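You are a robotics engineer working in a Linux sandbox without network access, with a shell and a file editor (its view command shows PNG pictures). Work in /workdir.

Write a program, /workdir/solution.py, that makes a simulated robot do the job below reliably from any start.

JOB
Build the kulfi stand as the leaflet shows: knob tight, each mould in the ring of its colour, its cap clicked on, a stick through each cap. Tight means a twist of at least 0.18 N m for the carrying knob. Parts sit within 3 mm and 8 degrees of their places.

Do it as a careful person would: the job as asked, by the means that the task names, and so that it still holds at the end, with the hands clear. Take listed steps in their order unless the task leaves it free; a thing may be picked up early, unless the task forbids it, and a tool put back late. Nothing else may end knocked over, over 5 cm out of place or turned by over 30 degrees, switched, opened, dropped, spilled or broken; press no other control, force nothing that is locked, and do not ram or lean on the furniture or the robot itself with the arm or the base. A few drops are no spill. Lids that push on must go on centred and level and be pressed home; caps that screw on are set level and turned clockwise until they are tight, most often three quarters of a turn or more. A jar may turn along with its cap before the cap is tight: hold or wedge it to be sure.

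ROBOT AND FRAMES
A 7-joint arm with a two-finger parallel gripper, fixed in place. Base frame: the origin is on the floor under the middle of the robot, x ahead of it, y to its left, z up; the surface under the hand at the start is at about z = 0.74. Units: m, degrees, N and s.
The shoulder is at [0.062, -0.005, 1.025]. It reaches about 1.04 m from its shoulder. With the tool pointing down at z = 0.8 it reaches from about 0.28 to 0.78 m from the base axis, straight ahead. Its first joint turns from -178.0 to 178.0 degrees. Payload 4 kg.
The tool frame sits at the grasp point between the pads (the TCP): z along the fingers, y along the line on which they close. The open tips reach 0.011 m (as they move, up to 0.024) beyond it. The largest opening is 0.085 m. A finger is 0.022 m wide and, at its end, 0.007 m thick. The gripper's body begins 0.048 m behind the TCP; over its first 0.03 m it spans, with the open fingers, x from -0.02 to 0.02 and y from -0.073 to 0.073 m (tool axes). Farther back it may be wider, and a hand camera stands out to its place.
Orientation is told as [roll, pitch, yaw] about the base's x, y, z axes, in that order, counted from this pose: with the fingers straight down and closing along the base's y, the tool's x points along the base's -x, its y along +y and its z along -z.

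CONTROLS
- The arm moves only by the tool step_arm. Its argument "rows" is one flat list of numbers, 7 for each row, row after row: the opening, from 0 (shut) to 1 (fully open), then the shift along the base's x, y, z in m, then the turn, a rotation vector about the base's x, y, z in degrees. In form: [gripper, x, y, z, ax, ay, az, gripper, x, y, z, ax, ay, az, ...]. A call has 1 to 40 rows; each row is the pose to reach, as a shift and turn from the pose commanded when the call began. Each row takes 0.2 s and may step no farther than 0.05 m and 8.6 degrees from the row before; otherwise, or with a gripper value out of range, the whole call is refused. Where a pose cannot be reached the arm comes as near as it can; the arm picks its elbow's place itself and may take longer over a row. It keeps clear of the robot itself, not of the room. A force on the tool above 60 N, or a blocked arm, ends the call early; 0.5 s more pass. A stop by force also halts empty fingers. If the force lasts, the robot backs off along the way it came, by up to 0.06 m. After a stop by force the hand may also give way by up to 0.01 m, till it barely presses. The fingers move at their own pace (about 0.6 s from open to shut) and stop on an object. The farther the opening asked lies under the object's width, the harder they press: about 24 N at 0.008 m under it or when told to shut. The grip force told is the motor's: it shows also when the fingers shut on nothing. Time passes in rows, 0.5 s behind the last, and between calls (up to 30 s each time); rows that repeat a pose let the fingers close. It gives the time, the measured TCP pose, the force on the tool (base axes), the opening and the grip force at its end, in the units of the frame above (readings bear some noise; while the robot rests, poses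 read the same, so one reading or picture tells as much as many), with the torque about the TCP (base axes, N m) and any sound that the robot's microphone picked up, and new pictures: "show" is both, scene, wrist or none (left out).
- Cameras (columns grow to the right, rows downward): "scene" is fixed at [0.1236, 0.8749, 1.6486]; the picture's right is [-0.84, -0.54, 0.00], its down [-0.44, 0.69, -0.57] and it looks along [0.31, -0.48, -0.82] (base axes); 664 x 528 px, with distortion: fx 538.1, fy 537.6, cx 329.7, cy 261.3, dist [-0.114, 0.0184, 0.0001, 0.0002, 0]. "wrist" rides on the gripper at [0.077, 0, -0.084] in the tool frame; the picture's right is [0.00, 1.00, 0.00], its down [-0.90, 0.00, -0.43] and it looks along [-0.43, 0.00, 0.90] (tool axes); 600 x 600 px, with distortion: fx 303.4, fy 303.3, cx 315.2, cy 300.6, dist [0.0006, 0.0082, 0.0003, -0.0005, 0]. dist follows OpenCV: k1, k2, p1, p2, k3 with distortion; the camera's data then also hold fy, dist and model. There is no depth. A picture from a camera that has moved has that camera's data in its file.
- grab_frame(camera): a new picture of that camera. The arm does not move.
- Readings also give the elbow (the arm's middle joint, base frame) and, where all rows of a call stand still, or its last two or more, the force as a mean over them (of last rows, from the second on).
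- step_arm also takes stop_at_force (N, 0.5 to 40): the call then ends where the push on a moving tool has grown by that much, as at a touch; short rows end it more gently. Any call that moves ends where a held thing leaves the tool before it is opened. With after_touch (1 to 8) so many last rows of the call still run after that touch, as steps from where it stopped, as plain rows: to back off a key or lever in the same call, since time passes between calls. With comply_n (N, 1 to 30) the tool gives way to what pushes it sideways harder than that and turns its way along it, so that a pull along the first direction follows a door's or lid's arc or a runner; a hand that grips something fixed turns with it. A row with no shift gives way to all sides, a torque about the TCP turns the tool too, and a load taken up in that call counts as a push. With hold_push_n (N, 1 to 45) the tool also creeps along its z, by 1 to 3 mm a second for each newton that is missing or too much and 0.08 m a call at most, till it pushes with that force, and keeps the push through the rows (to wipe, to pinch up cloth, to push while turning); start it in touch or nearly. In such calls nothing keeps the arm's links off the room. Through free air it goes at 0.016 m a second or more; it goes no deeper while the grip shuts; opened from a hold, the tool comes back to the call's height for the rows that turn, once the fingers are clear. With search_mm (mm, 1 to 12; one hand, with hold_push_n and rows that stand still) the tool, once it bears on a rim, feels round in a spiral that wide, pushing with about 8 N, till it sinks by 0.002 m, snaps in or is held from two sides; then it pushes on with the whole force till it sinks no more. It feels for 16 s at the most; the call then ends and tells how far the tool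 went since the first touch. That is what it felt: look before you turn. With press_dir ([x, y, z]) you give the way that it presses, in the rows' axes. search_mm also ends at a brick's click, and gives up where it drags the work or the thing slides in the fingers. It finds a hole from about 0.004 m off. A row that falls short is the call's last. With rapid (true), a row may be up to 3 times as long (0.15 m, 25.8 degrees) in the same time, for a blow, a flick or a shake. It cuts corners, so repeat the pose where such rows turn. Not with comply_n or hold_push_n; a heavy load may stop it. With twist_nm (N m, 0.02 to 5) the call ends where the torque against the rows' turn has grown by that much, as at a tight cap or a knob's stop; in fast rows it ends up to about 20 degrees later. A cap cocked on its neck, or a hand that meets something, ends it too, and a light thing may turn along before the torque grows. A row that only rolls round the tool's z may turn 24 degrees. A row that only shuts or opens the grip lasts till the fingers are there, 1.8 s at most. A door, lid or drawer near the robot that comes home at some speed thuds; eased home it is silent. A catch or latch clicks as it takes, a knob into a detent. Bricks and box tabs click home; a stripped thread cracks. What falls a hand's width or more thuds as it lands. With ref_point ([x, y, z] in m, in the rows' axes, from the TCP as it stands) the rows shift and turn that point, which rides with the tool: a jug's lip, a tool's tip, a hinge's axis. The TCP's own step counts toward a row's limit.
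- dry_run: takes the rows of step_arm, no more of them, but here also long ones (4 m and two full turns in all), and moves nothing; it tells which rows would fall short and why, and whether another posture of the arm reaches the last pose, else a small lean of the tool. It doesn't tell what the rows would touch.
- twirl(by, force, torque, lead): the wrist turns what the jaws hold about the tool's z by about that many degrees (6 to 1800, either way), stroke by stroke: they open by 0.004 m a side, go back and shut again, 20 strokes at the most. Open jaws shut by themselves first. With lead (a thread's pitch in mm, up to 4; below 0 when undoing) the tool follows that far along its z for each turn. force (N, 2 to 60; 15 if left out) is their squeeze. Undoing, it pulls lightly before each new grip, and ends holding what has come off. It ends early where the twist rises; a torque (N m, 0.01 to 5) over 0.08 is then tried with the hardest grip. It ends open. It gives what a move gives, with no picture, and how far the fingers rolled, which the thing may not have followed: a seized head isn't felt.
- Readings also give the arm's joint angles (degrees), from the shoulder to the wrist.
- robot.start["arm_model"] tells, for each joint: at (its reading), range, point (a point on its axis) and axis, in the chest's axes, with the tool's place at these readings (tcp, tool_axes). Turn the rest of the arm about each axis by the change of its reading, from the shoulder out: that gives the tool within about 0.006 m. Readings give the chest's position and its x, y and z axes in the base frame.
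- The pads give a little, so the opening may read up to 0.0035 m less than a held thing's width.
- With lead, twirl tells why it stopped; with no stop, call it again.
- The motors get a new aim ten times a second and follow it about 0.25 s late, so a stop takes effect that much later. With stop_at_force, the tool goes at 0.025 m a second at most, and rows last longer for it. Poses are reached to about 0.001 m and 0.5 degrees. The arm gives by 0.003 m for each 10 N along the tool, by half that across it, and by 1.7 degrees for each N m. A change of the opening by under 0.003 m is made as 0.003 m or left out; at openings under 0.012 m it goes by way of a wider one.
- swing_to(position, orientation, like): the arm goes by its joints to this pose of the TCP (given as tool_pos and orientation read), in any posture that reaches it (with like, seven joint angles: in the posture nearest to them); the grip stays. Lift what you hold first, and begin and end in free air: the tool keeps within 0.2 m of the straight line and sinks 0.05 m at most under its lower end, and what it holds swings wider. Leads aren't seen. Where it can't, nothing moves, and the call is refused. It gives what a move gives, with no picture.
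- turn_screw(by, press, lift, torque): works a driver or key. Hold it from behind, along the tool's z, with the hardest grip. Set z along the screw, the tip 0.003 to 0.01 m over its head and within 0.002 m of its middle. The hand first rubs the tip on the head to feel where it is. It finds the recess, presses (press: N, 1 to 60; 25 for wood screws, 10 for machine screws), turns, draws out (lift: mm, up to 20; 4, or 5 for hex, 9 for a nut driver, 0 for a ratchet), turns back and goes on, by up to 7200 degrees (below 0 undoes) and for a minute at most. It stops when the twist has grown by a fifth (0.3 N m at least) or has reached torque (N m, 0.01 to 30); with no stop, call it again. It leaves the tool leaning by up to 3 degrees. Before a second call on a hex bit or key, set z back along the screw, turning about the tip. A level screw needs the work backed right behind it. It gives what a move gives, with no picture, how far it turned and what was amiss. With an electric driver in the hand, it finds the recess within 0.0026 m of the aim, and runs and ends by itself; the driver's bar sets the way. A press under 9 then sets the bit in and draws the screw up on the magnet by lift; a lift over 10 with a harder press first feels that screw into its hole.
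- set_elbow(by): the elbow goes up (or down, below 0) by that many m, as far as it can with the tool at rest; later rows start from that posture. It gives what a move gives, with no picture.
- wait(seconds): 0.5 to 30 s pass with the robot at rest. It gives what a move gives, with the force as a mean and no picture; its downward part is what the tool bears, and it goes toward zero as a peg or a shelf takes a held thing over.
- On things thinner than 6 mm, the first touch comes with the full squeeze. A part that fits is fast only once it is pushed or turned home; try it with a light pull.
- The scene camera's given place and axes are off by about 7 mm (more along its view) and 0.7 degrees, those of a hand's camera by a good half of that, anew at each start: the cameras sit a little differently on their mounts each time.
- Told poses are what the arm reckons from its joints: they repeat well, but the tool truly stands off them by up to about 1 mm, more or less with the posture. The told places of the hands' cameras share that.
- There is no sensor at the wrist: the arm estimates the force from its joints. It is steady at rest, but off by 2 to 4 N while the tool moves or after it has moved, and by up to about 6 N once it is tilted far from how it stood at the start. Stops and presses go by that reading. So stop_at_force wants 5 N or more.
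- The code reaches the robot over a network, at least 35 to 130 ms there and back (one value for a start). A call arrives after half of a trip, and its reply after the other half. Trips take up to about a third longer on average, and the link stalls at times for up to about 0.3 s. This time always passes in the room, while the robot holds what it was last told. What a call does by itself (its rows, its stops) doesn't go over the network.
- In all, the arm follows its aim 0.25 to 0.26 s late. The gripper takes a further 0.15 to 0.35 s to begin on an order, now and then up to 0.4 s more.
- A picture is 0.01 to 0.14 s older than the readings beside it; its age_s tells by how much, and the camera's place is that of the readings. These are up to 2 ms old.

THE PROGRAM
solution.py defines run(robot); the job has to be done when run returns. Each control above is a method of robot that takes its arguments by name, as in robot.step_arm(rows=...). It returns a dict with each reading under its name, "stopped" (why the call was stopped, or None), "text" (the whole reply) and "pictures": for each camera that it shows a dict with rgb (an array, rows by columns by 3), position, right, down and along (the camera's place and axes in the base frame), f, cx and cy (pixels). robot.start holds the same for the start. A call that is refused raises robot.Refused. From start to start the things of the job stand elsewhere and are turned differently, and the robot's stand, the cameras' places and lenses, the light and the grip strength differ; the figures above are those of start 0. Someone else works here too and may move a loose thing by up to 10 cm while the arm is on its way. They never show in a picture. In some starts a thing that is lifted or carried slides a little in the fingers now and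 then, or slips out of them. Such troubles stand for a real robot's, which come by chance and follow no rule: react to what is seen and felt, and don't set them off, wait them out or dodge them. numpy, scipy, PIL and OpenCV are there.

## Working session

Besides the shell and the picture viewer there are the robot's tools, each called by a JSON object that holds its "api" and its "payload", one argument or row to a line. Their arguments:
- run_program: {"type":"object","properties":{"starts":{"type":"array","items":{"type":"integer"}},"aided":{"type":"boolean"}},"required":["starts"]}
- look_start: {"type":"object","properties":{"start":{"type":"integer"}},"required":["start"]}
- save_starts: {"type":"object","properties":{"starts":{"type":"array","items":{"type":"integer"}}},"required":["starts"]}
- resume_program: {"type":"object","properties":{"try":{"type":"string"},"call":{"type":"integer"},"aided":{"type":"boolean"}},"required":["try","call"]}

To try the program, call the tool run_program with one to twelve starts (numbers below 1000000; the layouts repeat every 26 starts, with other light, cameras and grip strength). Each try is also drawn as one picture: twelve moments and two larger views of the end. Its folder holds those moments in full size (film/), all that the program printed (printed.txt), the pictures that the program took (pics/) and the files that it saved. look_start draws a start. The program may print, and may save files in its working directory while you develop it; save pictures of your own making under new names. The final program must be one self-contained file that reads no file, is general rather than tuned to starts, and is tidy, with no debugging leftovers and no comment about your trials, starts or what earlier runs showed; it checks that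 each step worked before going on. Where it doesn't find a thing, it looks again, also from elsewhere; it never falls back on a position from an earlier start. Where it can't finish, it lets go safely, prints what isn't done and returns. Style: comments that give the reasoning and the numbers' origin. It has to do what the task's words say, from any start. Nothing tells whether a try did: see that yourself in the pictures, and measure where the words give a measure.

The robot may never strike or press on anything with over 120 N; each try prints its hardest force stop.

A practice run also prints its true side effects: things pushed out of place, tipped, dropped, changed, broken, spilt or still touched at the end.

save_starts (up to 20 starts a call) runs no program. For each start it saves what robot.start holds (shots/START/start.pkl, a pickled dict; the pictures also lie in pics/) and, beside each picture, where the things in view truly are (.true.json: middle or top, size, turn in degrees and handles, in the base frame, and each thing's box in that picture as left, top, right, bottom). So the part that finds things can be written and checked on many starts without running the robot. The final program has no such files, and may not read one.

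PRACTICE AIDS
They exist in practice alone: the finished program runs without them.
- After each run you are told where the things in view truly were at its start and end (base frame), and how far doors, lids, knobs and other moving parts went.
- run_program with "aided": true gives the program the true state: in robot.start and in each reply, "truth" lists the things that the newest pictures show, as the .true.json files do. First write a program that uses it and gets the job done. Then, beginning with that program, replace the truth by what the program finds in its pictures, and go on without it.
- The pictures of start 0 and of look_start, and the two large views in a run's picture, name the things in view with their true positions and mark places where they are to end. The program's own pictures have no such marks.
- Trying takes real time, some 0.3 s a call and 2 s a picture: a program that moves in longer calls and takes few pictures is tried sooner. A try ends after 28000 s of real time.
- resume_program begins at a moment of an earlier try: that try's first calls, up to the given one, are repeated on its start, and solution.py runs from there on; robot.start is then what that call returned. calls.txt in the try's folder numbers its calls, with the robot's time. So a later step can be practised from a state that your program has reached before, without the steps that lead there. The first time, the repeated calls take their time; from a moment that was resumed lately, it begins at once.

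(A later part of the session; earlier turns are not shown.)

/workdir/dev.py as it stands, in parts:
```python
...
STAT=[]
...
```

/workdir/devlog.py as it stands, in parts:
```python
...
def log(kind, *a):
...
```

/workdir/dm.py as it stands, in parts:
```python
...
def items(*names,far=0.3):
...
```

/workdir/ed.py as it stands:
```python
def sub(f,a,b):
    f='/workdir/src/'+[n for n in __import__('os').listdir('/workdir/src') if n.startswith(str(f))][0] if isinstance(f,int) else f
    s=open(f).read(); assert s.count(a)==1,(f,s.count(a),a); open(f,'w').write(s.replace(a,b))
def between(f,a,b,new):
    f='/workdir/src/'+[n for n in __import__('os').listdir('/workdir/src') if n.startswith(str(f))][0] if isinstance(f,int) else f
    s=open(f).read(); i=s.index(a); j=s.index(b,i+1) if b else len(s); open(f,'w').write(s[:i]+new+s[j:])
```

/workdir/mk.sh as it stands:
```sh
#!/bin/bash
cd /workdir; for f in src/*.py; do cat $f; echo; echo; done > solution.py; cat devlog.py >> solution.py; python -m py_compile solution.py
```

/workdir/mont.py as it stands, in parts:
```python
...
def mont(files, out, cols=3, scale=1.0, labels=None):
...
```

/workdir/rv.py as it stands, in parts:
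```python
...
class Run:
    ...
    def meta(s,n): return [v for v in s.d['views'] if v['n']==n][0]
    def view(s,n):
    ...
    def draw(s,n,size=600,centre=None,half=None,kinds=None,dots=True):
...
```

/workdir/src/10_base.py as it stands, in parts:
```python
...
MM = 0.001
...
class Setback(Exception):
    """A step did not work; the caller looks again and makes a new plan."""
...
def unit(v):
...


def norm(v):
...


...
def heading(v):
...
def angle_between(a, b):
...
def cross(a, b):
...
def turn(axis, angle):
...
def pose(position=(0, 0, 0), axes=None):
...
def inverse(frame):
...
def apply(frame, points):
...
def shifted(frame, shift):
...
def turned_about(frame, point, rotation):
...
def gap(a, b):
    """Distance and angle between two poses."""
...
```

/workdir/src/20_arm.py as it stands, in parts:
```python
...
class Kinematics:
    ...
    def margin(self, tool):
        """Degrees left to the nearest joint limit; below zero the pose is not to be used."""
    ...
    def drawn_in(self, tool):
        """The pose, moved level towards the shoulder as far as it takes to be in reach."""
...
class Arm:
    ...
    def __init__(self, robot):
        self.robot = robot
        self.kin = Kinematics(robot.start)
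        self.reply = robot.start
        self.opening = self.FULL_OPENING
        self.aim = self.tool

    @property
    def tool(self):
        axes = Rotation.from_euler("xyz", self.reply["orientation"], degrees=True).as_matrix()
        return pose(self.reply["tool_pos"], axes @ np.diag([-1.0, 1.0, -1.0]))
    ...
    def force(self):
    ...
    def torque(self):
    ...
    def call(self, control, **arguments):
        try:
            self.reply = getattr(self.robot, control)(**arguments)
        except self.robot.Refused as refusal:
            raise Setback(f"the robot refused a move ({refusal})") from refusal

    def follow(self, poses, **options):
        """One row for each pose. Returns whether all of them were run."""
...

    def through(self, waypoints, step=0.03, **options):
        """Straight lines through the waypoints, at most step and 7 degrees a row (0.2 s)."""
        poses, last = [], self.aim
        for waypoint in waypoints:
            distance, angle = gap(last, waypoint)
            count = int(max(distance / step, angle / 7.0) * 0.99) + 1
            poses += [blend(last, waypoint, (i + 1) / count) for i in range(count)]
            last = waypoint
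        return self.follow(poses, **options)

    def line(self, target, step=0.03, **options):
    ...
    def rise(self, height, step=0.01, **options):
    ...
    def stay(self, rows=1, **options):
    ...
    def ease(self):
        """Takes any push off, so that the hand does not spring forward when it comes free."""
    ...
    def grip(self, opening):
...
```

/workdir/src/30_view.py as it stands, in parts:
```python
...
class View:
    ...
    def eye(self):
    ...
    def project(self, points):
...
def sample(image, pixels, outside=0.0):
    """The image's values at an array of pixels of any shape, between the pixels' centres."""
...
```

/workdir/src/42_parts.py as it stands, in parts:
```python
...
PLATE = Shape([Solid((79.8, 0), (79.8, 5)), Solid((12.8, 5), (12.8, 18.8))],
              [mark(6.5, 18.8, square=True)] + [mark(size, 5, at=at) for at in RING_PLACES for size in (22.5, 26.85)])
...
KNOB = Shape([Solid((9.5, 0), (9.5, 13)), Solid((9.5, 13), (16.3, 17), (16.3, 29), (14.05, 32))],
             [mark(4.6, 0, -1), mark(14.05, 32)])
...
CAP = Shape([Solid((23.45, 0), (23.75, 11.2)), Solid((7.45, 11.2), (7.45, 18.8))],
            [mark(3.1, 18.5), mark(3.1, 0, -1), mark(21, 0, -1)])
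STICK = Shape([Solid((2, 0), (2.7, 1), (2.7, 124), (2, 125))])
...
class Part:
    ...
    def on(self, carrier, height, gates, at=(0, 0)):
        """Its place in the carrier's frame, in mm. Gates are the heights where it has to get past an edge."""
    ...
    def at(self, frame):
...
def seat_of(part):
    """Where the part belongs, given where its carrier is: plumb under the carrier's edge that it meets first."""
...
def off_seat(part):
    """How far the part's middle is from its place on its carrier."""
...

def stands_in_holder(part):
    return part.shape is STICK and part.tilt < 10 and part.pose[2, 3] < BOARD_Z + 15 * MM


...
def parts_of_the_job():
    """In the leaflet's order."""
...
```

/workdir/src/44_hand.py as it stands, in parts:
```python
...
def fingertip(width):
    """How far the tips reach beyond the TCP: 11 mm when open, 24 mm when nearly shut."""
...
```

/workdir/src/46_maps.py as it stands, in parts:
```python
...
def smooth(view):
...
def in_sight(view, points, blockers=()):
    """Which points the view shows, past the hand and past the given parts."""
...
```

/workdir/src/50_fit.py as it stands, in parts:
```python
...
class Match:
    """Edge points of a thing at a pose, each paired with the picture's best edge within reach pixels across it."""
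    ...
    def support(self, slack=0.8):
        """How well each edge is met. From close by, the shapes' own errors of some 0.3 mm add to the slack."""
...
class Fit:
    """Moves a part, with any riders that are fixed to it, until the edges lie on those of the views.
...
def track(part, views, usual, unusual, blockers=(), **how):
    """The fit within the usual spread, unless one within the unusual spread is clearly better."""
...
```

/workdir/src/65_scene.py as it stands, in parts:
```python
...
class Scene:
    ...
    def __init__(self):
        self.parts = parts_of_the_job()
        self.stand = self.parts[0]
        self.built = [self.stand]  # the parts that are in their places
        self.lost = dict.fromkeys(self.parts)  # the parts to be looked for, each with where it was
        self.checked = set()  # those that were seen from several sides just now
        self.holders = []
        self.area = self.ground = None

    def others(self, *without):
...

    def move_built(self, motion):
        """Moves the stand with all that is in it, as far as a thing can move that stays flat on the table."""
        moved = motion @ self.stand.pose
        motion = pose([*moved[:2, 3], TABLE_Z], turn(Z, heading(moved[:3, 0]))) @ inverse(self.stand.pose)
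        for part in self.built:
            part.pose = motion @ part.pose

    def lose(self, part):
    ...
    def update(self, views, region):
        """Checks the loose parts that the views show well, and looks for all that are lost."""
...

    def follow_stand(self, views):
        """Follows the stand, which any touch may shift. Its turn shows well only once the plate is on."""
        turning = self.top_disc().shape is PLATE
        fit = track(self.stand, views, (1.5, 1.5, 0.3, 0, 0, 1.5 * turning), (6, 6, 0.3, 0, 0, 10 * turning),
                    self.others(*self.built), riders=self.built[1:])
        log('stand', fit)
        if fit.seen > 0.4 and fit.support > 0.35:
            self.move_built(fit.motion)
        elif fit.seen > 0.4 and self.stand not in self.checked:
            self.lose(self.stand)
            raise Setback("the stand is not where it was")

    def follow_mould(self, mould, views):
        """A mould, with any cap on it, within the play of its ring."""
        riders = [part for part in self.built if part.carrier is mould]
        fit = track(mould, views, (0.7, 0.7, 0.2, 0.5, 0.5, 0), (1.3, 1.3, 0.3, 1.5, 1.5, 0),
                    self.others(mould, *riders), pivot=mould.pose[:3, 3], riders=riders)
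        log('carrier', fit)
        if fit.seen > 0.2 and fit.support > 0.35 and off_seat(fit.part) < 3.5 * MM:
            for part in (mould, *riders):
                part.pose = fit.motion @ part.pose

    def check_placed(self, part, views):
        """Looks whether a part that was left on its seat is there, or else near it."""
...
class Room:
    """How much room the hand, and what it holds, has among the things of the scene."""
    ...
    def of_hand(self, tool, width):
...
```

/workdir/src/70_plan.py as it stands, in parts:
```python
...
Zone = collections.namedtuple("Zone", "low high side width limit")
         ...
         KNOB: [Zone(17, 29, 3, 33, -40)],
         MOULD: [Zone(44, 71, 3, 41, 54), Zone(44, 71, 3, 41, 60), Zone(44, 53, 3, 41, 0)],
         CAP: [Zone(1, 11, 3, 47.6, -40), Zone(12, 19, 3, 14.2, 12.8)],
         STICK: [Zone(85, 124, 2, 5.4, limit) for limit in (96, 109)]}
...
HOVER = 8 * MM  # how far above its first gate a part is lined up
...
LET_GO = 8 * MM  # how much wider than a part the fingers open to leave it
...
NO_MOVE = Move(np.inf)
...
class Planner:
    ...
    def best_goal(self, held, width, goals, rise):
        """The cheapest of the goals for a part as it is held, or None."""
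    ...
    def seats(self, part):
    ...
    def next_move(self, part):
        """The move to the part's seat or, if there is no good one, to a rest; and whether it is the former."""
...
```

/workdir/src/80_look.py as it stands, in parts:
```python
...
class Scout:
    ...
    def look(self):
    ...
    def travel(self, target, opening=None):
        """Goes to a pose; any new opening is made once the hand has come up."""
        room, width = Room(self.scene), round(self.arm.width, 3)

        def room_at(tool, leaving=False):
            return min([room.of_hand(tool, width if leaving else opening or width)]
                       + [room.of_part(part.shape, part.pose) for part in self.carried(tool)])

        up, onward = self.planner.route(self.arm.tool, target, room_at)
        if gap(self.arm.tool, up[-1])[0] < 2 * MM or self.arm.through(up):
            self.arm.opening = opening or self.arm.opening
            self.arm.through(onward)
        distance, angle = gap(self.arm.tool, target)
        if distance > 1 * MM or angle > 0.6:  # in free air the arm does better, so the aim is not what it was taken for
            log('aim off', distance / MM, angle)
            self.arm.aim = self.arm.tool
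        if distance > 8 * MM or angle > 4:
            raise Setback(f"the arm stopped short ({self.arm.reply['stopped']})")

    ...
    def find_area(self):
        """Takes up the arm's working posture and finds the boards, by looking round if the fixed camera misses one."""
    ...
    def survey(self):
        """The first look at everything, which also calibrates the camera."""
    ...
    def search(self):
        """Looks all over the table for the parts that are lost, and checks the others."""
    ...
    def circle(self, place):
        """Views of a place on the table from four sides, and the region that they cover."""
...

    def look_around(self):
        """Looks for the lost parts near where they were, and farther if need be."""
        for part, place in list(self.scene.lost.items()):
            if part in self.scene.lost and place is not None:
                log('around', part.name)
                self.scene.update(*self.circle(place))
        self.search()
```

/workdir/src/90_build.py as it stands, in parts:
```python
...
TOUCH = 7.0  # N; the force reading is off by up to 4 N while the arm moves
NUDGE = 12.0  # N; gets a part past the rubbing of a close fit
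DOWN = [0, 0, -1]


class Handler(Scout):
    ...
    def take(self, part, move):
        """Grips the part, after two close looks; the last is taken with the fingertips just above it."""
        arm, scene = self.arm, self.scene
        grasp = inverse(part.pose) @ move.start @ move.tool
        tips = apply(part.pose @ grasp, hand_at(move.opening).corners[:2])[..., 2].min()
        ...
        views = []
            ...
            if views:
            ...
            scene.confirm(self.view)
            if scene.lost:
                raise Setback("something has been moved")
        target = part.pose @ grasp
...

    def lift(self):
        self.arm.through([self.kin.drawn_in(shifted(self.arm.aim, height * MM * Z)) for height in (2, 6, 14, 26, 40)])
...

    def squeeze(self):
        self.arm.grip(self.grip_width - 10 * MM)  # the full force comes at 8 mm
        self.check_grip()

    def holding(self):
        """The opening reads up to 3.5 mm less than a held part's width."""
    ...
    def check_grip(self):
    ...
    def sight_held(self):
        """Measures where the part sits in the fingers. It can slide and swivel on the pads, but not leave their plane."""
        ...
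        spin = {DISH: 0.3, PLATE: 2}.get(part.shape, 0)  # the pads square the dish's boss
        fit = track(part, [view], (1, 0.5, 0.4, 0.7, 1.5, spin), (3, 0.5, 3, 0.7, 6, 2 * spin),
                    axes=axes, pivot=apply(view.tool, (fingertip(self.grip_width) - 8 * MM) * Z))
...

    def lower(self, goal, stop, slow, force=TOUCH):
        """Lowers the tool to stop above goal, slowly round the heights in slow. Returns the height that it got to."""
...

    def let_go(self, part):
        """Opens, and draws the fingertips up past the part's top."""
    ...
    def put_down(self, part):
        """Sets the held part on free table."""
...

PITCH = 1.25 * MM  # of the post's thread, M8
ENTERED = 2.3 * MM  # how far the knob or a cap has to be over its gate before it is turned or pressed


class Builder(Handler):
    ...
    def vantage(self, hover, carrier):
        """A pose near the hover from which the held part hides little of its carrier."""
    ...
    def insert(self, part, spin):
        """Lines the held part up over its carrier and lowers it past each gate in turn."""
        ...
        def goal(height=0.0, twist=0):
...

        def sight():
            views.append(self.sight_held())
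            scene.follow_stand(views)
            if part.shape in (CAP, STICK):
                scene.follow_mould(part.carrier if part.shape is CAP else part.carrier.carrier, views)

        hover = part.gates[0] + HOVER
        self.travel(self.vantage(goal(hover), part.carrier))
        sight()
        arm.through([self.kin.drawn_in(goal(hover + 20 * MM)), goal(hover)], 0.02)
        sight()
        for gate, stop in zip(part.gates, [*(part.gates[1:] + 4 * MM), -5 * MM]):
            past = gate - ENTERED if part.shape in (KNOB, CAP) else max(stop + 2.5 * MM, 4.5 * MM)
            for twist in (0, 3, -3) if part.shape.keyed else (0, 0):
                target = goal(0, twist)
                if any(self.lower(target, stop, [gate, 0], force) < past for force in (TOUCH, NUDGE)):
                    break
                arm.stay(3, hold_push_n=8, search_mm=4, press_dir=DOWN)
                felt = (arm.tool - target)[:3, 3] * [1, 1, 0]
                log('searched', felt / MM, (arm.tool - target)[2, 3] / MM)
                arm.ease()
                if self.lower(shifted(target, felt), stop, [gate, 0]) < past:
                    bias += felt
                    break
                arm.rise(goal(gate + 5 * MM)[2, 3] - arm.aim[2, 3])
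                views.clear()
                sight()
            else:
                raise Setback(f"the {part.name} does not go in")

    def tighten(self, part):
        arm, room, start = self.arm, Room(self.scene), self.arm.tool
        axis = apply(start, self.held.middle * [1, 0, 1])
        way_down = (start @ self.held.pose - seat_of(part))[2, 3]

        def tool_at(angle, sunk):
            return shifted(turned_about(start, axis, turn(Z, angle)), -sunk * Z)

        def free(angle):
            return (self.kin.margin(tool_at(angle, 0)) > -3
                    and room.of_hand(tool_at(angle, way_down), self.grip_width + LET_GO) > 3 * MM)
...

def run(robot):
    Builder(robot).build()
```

```bash
cd /workdir && cat > e2.py <<'EOF'
from ed import *
sub(20,'''        self.aim = self.tool

    @property
    def tool''','''        self.aim = self.tool
        self.clicks = 0

    @property
    def tool''')
sub(20,'''from refusal
''','''from refusal
        self.clicks += bool(re.search(r"heard.*(snap|click)", self.reply["text"]))
''')
sub(80,'if distance > 1 * MM or angle > 0.6:','if distance > 1.6 * MM or angle > 0.9:')
sub(70,'MOULD: [Zone(44, 71, 3, 41, 54), Zone(44, 71, 3, 41, 60), Zone(44, 53, 3, 41, 0)],','MOULD: [Zone(44, 71, 3, 41, 54), Zone(44, 71, 3, 41, 60), Zone(44, 53, 3, 41, 0)],')
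sub(70,'Zone(12, 19, 3, 14.2, 12.8)','Zone(12, 19, 3, 14.6, 12.8)')
open('src/50_fit.py','a').write('''

def stick_swivel(stick, view, pivot):
    """How far a held stick has swivelled about the line on which the pads close.

    That leaves it on the same line in the picture, so its tip is looked for along that line: at an edge, with
    flanks and an even colour all the way up to it.
    """
    hinge, sight = view.tool[:3, 1], view.eye - stick.pose[:3, 3]
    radius, height = STICK.solids[0].profile[1]
    tip = apply(stick.pose, radius * unit((sight @ stick.pose[:3, :3]) * [1, 1, 0]) + height * Z)
    if angle_between(sight, stick.pose[:3, 2]) > 50 or not in_sight(view, tip[None])[0]:
        return 0.0
    angles = np.arange(-22, 22, 0.1) * np.sign(cross(hinge, tip - pivot) @ sight)  # from the fingers outwards
    tips = np.array([pivot + turn(hinge, angle) @ (tip - pivot) for angle in angles])
    pixels = view.project(tips)
    steps = np.gradient(pixels, axis=0)
    slope = norm(sample(smooth(view), pixels + unit(steps)) - sample(smooth(view), pixels - unit(steps))) / 2
    flanks = np.mean([Match(view, np.eye(4), tips + radius * side, 0 * tips + side, 2).support()
                      for side in (hinge, -hinge)], axis=0)
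    likeness = np.cumsum((flanks - 0.4 - 0.12 * np.maximum(slope - 3, 0)) * norm(steps))
    way = np.cumsum(norm(steps))
    merit = np.interp(way - 3, way, likeness) + 2.5 * np.sqrt(np.minimum(slope, 25))  # an edge's blur is 3 px wide
    return angles[np.argmax(np.where(slope == ndimage.maximum_filter1d(slope, 15), merit, -np.inf))]
''')
between(90,"        fit = track(part, [view], (1, 0.5, 0.4","    def lower(",'''        pivot = apply(view.tool, (fingertip(self.grip_width) - 8 * MM) * Z)
        if part.shape is STICK:
            part.pose = turned_about(part.pose, pivot, turn(view.tool[:3, 1], stick_swivel(part, view, pivot)))
            fit = Fit(part, [view], (0, 0.5, 0, 0.7, 0, 0), axes=axes, pivot=pivot)
        else:
            fit = track(part, [view], (1, 0.5, 0.4, 0.7, 1.5, spin), (3, 0.5, 3, 0.7, 6, 2 * spin), axes=axes, pivot=pivot)
        log('held', fit)
        self.held.pose = inverse(view.tool) @ fit.pose
        if fit.wide:
            self.gripped = self.held.pose
        view.hidden_by = [fit.part]
        return view

''')
between(90,"    def lift(self):","    def squeeze(",'''    def lift(self, part):
        arm, start = self.arm, self.arm.aim
        way = [self.kin.drawn_in(shifted(start, height * MM * Z)) for height in (2, 6, 14, 26, 40)]
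        if not arm.through(way, stop_at_force=10) and not arm.line(way[-1], stop_at_force=10):  # the stand weighs 13 N
            arm.line(start, stop_at_force=TOUCH)
            self.let_go(part)
            self.scene.lose(part)
            raise Setback(f"the {part.name} is caught")
        self.check_grip()

''')
between(90,"        def sight():","def run(robot)",'''        def sight():
            before = self.held.pose
            views.append(self.sight_held())
            if gap(before, self.held.pose)[1] > 5:  # the hand would have to lean where it may have no room
                raise Setback(f"the {part.name} has slid in the fingers")
            scene.follow_stand(views)
            if part.shape in (CAP, STICK):
                scene.follow_mould(part.carrier if part.shape is CAP else part.carrier.carrier, views)

        hover = part.gates[0] + HOVER
        self.travel(self.vantage(goal(hover), part.carrier))
        sight()
        arm.through([self.kin.drawn_in(goal(hover + 20 * MM)), goal(hover)], 0.02)
        sight()
        for gate, stop in zip(part.gates, [*(part.gates[1:] + 4 * MM), -5 * MM]):
            past = {KNOB: gate - ENTERED, CAP: gate - ENTERED, STICK: 15 * MM}.get(part.shape, max(stop + 2.5 * MM, 4.5 * MM))
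            for way in (0, -1, 1):
                target = goal(0, 3 * way * part.shape.keyed)
                if part.shape is STICK:  # its tip is least certain along the camera's sight
                    target = shifted(target, 2 * MM * way * cross(target[:3, 1], -Z))
                if any(self.lower(target, stop, [gate, 0], force) < past for force in (TOUCH, NUDGE)):
                    break
                if part.shape is not STICK:  # which would only swivel
                    arm.stay(3, hold_push_n=8, search_mm=4, press_dir=[0, 0, -1])
                    felt = (arm.tool - target)[:3, 3] * [1, 1, 0]
                    log('searched', felt / MM, (arm.tool - target)[2, 3] / MM)
                    arm.ease()
                    if self.lower(shifted(target, felt), stop, [gate, 0]) < past:
                        bias += felt
                        break
                arm.rise(goal(gate + 5 * MM)[2, 3] - arm.aim[2, 3])
                views.clear()
                sight()
            else:
                raise Setback(f"the {part.name} does not go in")

    def tighten(self, part):
        """Screws the knob down in strokes about the post, which the hand may lean against. Returns whether it is tight.

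        The torque reading wanders by 0.15 N m while the arm moves, so a stop by it proves nothing. What counts is its
        drop as the fingers open after a stroke, which is good to 0.04 N m. The pads slip before the thread comes to harm.
        """
        arm, room, start = self.arm, Room(self.scene), self.arm.tool
        axis = apply(start, self.held.middle * [1, 0, 1])
        way_down = max((start @ self.held.pose - seat_of(part))[2, 3], 0)

        def tool_at(angle, turned, push=0.0):
            sunk = min(turned / 360 * PITCH, way_down) + push * arm.GIVE
            return shifted(turned_about(start, axis, turn(Z, angle)), -sunk * Z)

        def free(angle):
            return (self.kin.margin(tool_at(angle, 0)) > -3
                    and room.of_hand(tool_at(angle, np.inf), self.grip_width + LET_GO) > 3 * MM)

        end, begin = ([0, *itertools.takewhile(free, range(step, 41 * step, step))][-1] for step in (-8, 8))
        angle, turned, twists = 0, 0, []
        while begin - end >= 32 and turned < 360 * (way_down / PITCH + 3) and len(twists) < 9:
            if angle - end < 32:
                arm.grip(self.grip_width + LET_GO)
                arm.through([tool_at(back, turned) for back in range(angle, begin + 1, 8)], swing=8.2)
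                angle = begin
            self.squeeze()
            stroke = range(angle, angle - 24 if twists else end, -8)  # once it is firm, short ones
            arm.through([tool_at(on, turned + angle - on, 5) for on in stroke], swing=8.2, twist_nm=0.6 if twists else 0.25)
            reached = min(stroke, key=lambda on: gap(tool_at(on, 0), arm.tool)[1]) - 8
            angle, turned = reached, turned + angle - reached
            arm.line(tool_at(angle, turned), swing=3)
            wound = arm.torque[2]
            arm.grip(self.grip_width + LET_GO)
            twist = wound - arm.torque[2]
            twists = twists + [twist] if twist > 0.11 else []
            log('text', 'stroke', turned, angle, round(twist, 2))
            if len(twists) >= 4 and np.mean(twists[-3:]) > TIGHT + 0.04:
                return True
        return len(twists) >= 4 and np.mean(twists[1:]) > TIGHT

    def press(self, clicks):
        """Presses a cap down, some 5 N harder each time, until there is one more click. Returns whether there was."""
        for _ in range(16):
            if self.arm.clicks > clicks or self.arm.force[2] > 46:  # push fits take 45 N at most
                break
            self.arm.line(shifted(self.arm.aim, -5 * self.arm.GIVE * Z), 1 * MM)
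        log('text', 'pressed', (self.arm.tool - self.arm.aim)[:3, 3] / MM)
        return self.arm.clicks > clicks

    def advance(self, part):
        """Brings the part one move nearer to being in its place."""
        scene, planner, clicks = self.scene, self.planner, self.arm.clicks
        if self.held is None:
            move, final = planner.next_move(part)
            log('move', part, move, final)
            if move is NO_MOVE:
                scene.lose(part)
                raise Setback(f"there is no way to grip the {part.name}")
            started = part.shape in (KNOB, CAP) and is_set_on(part)  # lifting it might lift what it is on
            self.take(part, move)
            if started:
                self.finish(part, np.eye(4), clicks)
                return
            self.lift(part)
            self.goes = 3 * final
        else:
            self.sight_held()
        self.goes -= 1
        seat = None
        if self.goes >= 0 and part.carrier in scene.built:
            seat = planner.best_goal(self.held, self.grip_width, planner.seats(part), part.gates[0] + HOVER)
        if seat is None:
            self.put_down(part)
            return
        spin = inverse(seat_of(part)) @ seat
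        self.insert(part, spin)
        self.finish(part, spin, clicks)

    def finish(self, part, spin, clicks):
        """Fastens a part that has been set on, lets it go and looks at it."""
        scene = self.scene
        if self.tighten(part) if part.shape is KNOB else part.shape is CAP and self.press(clicks):
            self.fastened.add(part)
        self.let_go(part)
        part.pose = seat_of(part) @ spin
        scene.follow_stand([self.look()], [part])
        scene.check_placed(part, [self.view])

    def in_place(self, part):
        return (part.pose is not None and part.carrier in self.scene.built and off_seat(part) < 3 * MM and part.tilt < 8
                and (part in self.fastened or part.shape not in (KNOB, CAP)))

    def recover(self, part):
        """After a setback: a part that is no longer gripped as planned is let go, and counts as lost."""
        if self.held is not None:
            self.arm.grip(self.grip_width - SQUEEZE)
            if not self.holding():
                self.grip_width = max(self.grip_width, self.arm.width)
                self.let_go(part)
                self.scene.lose(part)

    def next_part(self, tries):
        """The part in the hand, or else the leaflet's next; of a kind, the far places come first, while there is room."""
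        scene = self.scene
        if self.held is not None:
            return next((part for part in scene.parts if part.name == self.held.name and tries[part] < TRIES + 4), None)
        ready = [part for before, part in zip(scene.parts, scene.parts[1:])
                 if part not in scene.built and tries[part] < TRIES
                 and (before if part.carrier is scene.stand else part.carrier) in scene.built]
        return max((part for part in ready if part.shape is ready[0].shape),
                   key=lambda part: self.kin.radius(seat_of(part)[:3, 3]) + 0.01 * bool(tries[part]) - tries[part] // 4,
                   default=None)

    def assemble(self):
        scene, tries = self.scene, collections.Counter()
        while part := self.next_part(tries):
            tries[part] += 1
            try:
                self.look_around(part)
                if part in scene.lost:
                    tries[part] += 3
                elif not self.in_place(part):
                    self.advance(part)
                if self.in_place(part):
                    scene.built.append(part)
                    scene.checked.clear()
            except Setback as setback:
                log('SETBACK', str(setback))
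                self.recover(part)

    def build(self):
        self.find_area()
        self.survey()
        log('surveyed')
        self.assemble()


''')
sub(90,"self.arm.grip(self.grip_width - 10 * MM)  # the full force comes at 8 mm","self.arm.grip(self.grip_width - SQUEEZE)")
sub(90,"DOWN = [0, 0, -1]\n","SQUEEZE = 10 * MM  # the opening asked lies this far under a part's width; the full force comes at 8 mm\n")
sub(90,"PITCH = 1.25","TIGHT = 0.18  # N m, as the job asks\nTRIES = 10  # for each part\nPITCH = 1.25")
sub(90,"ENTERED = 2.3 * MM  # how far the knob or a cap has to be over its gate before it is turned or pressed\n","ENTERED = 2.3 * MM  # how far the knob or a cap has to be past its gate before it is turned or pressed\n")
sub(20,'''def through(self, waypoints, step=0.03, **options):
        """Straight lines through the waypoints, at most step and 7 degrees a row (0.2 s)."""''','''def through(self, waypoints, step=0.03, swing=7.0, **options):
        """Straight lines through the waypoints, at most step metres and swing degrees a row (0.2 s)."""''')
sub(20,"angle / 7.0) * 0.99","angle / swing) * 0.99")
sub(42,'def stands_in_holder','''def is_set_on(part):
    """Whether the part sits upright over its seat and is past its first gate."""
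    offset = part.pose[:3, 3] - seat_of(part)[:3, 3]
    return norm(offset[:2]) < 5 * MM and -5 * MM < offset[2] < part.gates[0] - 1.5 * MM and part.tilt < 8


def stands_in_holder''')
between(65,"    def follow_stand(","    def follow_mould(",'''    def follow_stand(self, views, newly_in=()):
        """Follows the stand, which any touch may shift. Its turn shows well only once the plate is on."""
        riders = [*self.built[1:], *newly_in]
        turning = any(part.shape is PLATE for part in self.built)
        fit = track(self.stand, views, (1.5, 1.5, 0.3, 0, 0, 1.5 * turning), (6, 6, 0.3, 0, 0, 10 * turning),
                    self.others(self.stand, *riders), riders=riders)
        log('stand', fit)
        if fit.seen > 0.4 and fit.support > 0.35:
            self.move_built(fit.motion, newly_in)
        elif fit.seen > 0.4 and self.stand not in self.checked:
            for part in (self.stand, *newly_in):
                self.lose(part)
            raise Setback("the stand is not where it was")

''')
sub(65,"def move_built(self, motion):","def move_built(self, motion, newly_in=()):")
sub(65,'''@ inverse(self.stand.pose)
        for part in self.built:''','''@ inverse(self.stand.pose)
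        for part in (*self.built, *newly_in):''')
between(80,"    def look_around(",None,'''    def look_around(self, wanted):
        """Looks for the lost parts near where they were, and everywhere if the wanted one or the stand is not there."""
        scene = self.scene
        for part, place in list(scene.lost.items()):
            if part in scene.lost and place is not None:
                log('around', part.name)
                scene.lost[part] = None
                scene.update(*self.circle(place))
                wanted = part if part in scene.lost else wanted
        if wanted in scene.lost or scene.stand in scene.lost:
            self.search()
        if scene.stand in scene.lost:
            raise Setback("the stand was not found")
''')
sub(90,'''            if scene.lost:
                raise''','''            if any(place is not None for place in scene.lost.values()):
                raise''')
sub(65,"# the parts to be looked for, each with where it was","# the parts to be looked for, each with where to look first, or None")
EOF
python e2.py && ./mk.sh && export OMP_NUM_THREADS=1 OPENBLAS_NUM_THREADS=1 && cat > t26.py <<'EOF'
from rv import *
for r in sys.argv[1:]:
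    R=Run(r); by={p.name:p for p in parts_of_the_job()}; ref=None
    for k,n,name,T in R.d['snaps']:
        if k=='close': ref=None
        if k=='held' and 'stick' in name:
            v=R.view(n); m=R.meta(n)
            if ref is None: ref=m['held'][1]
            p=by[name].at(v.tool@ref); pv=apply(v.tool,16*MM*Z)
            a=stick_swivel(p,v,pv); p.pose=turned_about(p.pose,pv,turn(v.tool[:3,1],a))
            t=min([t for t in m['truth'] or [] if 'stick' in t['name']],key=lambda t:norm(p.middle-t['centre']),default=None)
            print(r,n,round(a,1),t and ((p.middle-t['centre'])@v.tool[:3,:3]/MM).round(1),t and t['tilt'])
EOF
python t26.py 013_start1 013_start2
```

```text
013_start1 82 -1.1 [-0.4  0.8  1.1] 0
013_start1 83 -0.8 [-0.4  0.4  0.3] 0
013_start1 87 -1.4 [0.5 0.4 0.8] 1
013_start1 88 -1.0 [0.7 0.9 0.4] 1
013_start1 92 13.2 [-2.8  1.   0. ] 11
013_start1 93 13.1 [-2.2  1.2  0.2] 11
013_start2 82 -21.8 [-15.4   1.5  -3.1] 0
013_start2 83 -21.8 [-15.2   1.3  -3.4] 0
013_start2 87 1.4 [ 0.3 -0.2  0.3] 1
013_start2 88 0.6 [-0.9 -0.1  0.1] 0
013_start2 92 -0.2 [-0.2 -0.3  0.4] 0
013_start2 93 -0.3 [-0.1 -0.5  0.3] 0
013_start2 94 -0.2 [-0.  -0.   0.4] 0
```

```bash
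cd /workdir && export OMP_NUM_THREADS=1 OPENBLAS_NUM_THREADS=1 && python - <<'EOF'
from rv import *
R=Run('013_start2')
def crop(n):
    im=R.draw(n,2400,kinds=['held']); return im[850:1650,1050:1450]
mont([crop(n) for n in (82,83,87,88)],'v/a.png',4,0.8)
EOF
```

```text
(no output)
```

View /workdir/v/a.png

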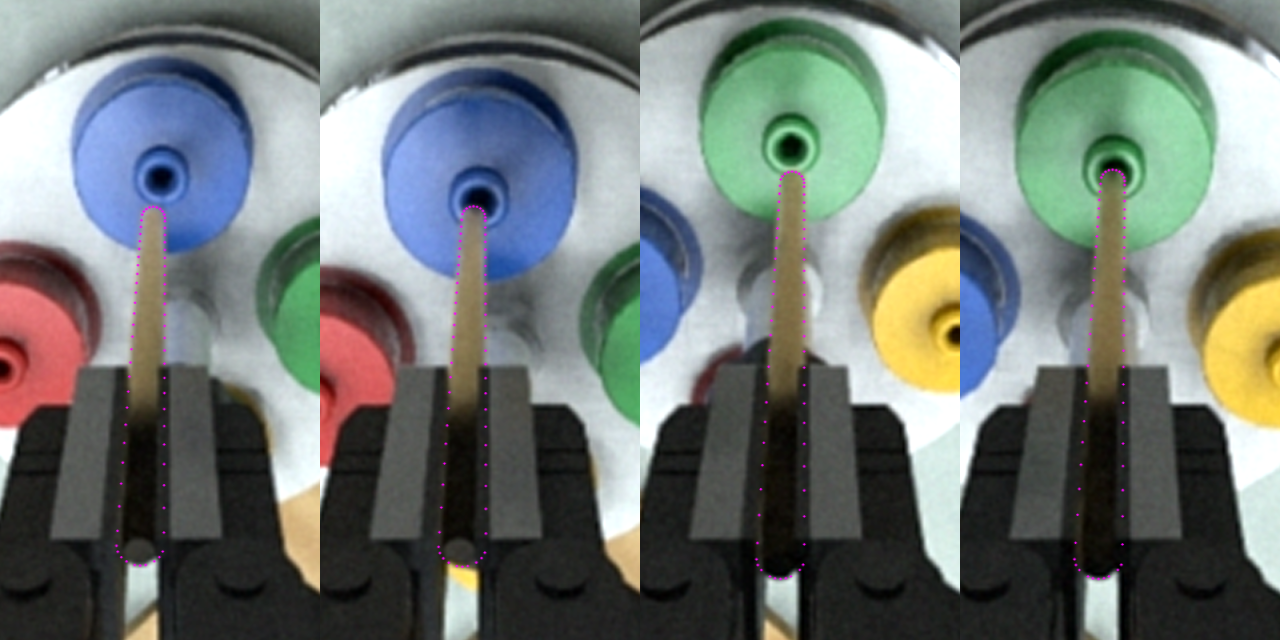

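```bash
cd /workdir && export OMP_NUM_THREADS=1 OPENBLAS_NUM_THREADS=1 && python - <<'EOF'
from ed import *
between(90,"        pivot = apply(view.tool, (fingertip","        log('held'",'''        how = {"axes": axes, "pivot": apply(view.tool, 8 * MM * Z)}
        if part.shape is STICK:
            part = Fit(part, [view], (0, 0.5, 0, 0.7, 0, 0), **how).part
            part.pose = turned_about(part.pose, how["pivot"], turn(view.tool[:3, 1], stick_swivel(part, view, how["pivot"])))
            fit = Fit(part, [view], (0, 0.5, 0, 0.7, 0, 0), **how)
        else:
            fit = track(part, [view], (1, 0.5, 0.4, 0.7, 1.5, spin), (3, 0.5, 3, 0.7, 7, 2 * spin), **how)
''')
sub(90,'''        how = {"axes": axes, "pivot": apply(view.tool, 8 * MM * Z)}
''','''        how = {"axes": axes, "pivot": apply(view.tool, (6 if part.shape is STICK else 15) * MM * Z)}  # where the pads bear
''')
sub(50,"0 * tips + side, 2).support()","0 * tips + side, 2).support(1.3)")
sub('t26.py',"pv=apply(v.tool,16*MM*Z)","pv=apply(v.tool,6*MM*Z); ax=p.pose[:3, :3] @ turn(Z, heading(p.pose[:3, :3].T @ v.tool[:3, 1]) - 90); p=Fit(p,[v],(0,.5,0,.7,0,0),axes=ax,pivot=pv).part")
EOF
python t26.py 013_start1 013_start2; ./mk.sh
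```

```text
013_start1 82 -1.0 [-0.5  0.3  1.1] 0
013_start1 83 -0.7 [-0.4 -0.1  0.3] 0
013_start1 87 -1.3 [ 0.3 -0.2  0.8] 1
013_start1 88 -1.0 [0.5 0.2 0.4] 1
013_start1 92 11.9 [-1.7  1.1  0. ] 11
013_start1 93 11.9 [-0.9  1.2  0.2] 11
013_start2 82 -0.4 [-0.2  0.7  1. ] 0
013_start2 83 -0.4 [0.1 0.5 0.6] 0
013_start2 87 1.3 [ 0.5 -0.4  0.3] 1
013_start2 88 0.5 [-0.9 -0.4  0.1] 0
013_start2 92 -0.2 [-0.2 -0.3  0.4] 0
013_start2 93 -0.2 [-0.1 -0.4  0.3] 0
013_start2 94 -0.2 [-0.1  0.1  0.4] 0
```

```bash
cd /workdir && cat > sm.py <<'EOF'
import sys,glob,re,numpy as np
run=sys.argv[1] if len(sys.argv)>1 and sys.argv[1]!='-' else sorted(glob.glob('runs/*'))[-1][5:8]
N=int(sys.argv[2]) if len(sys.argv)>2 else 10
for d in sorted(glob.glob(f'runs/{run}_start*'),key=lambda d:int(d.split('start')[1])):
    out=[];cur='';tw=[];pr=[]
    for l in open(d+'/log.txt'):
        l=re.sub(' +',' ',l.strip())
        if '==' in l:
            cur=l.split('== ')[1].split(' final')[0].split(' REST')[0].replace('stick for the','st')
            if 'REST' in l: out.append(l.split()[0]+' REST '+cur)
            continue
        if ' stroke ' in l: tw.append(l.split()[-1].replace('0.','.')); last=l.split()[-3]; continue
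        if 'pressed' in l: pr.append(str(round(float(re.search(r'F \[(.*?)\]',l)[1].split()[2])))); continue
        m=re.search(r'err \[(.*?)\] tilt ([\d.]+)/(\d+)',l)
        bad=m and re.search(' (held|stand|carrier|placed) pic',l) and (np.abs(np.array(m[1].split(),float)*[1,1,.7]).max()>2.2 or abs(float(m[2])-float(m[3]))>3 or 'held' in l and 4<float(m[3])<60)
        if bad or re.search('SETBACK|searched|TRUTH|thud|crack|gone|aim off|Error|END|around|final look|undone',l): out.append(f'[{cur}] '*('END' not in l)+re.sub(r' F \[.*','',l)[:140])
    print('#',d.split('start')[1],'tw',' '.join(tw[-7:]),len(tw),tw and last,'press',' '.join(pr),out[-1] if out and 'END' in out[-1] else '')
    for l in [o for o in out if 'END' not in o][:N]: print('   ',l)
EOF
```

```text
(no output)
```

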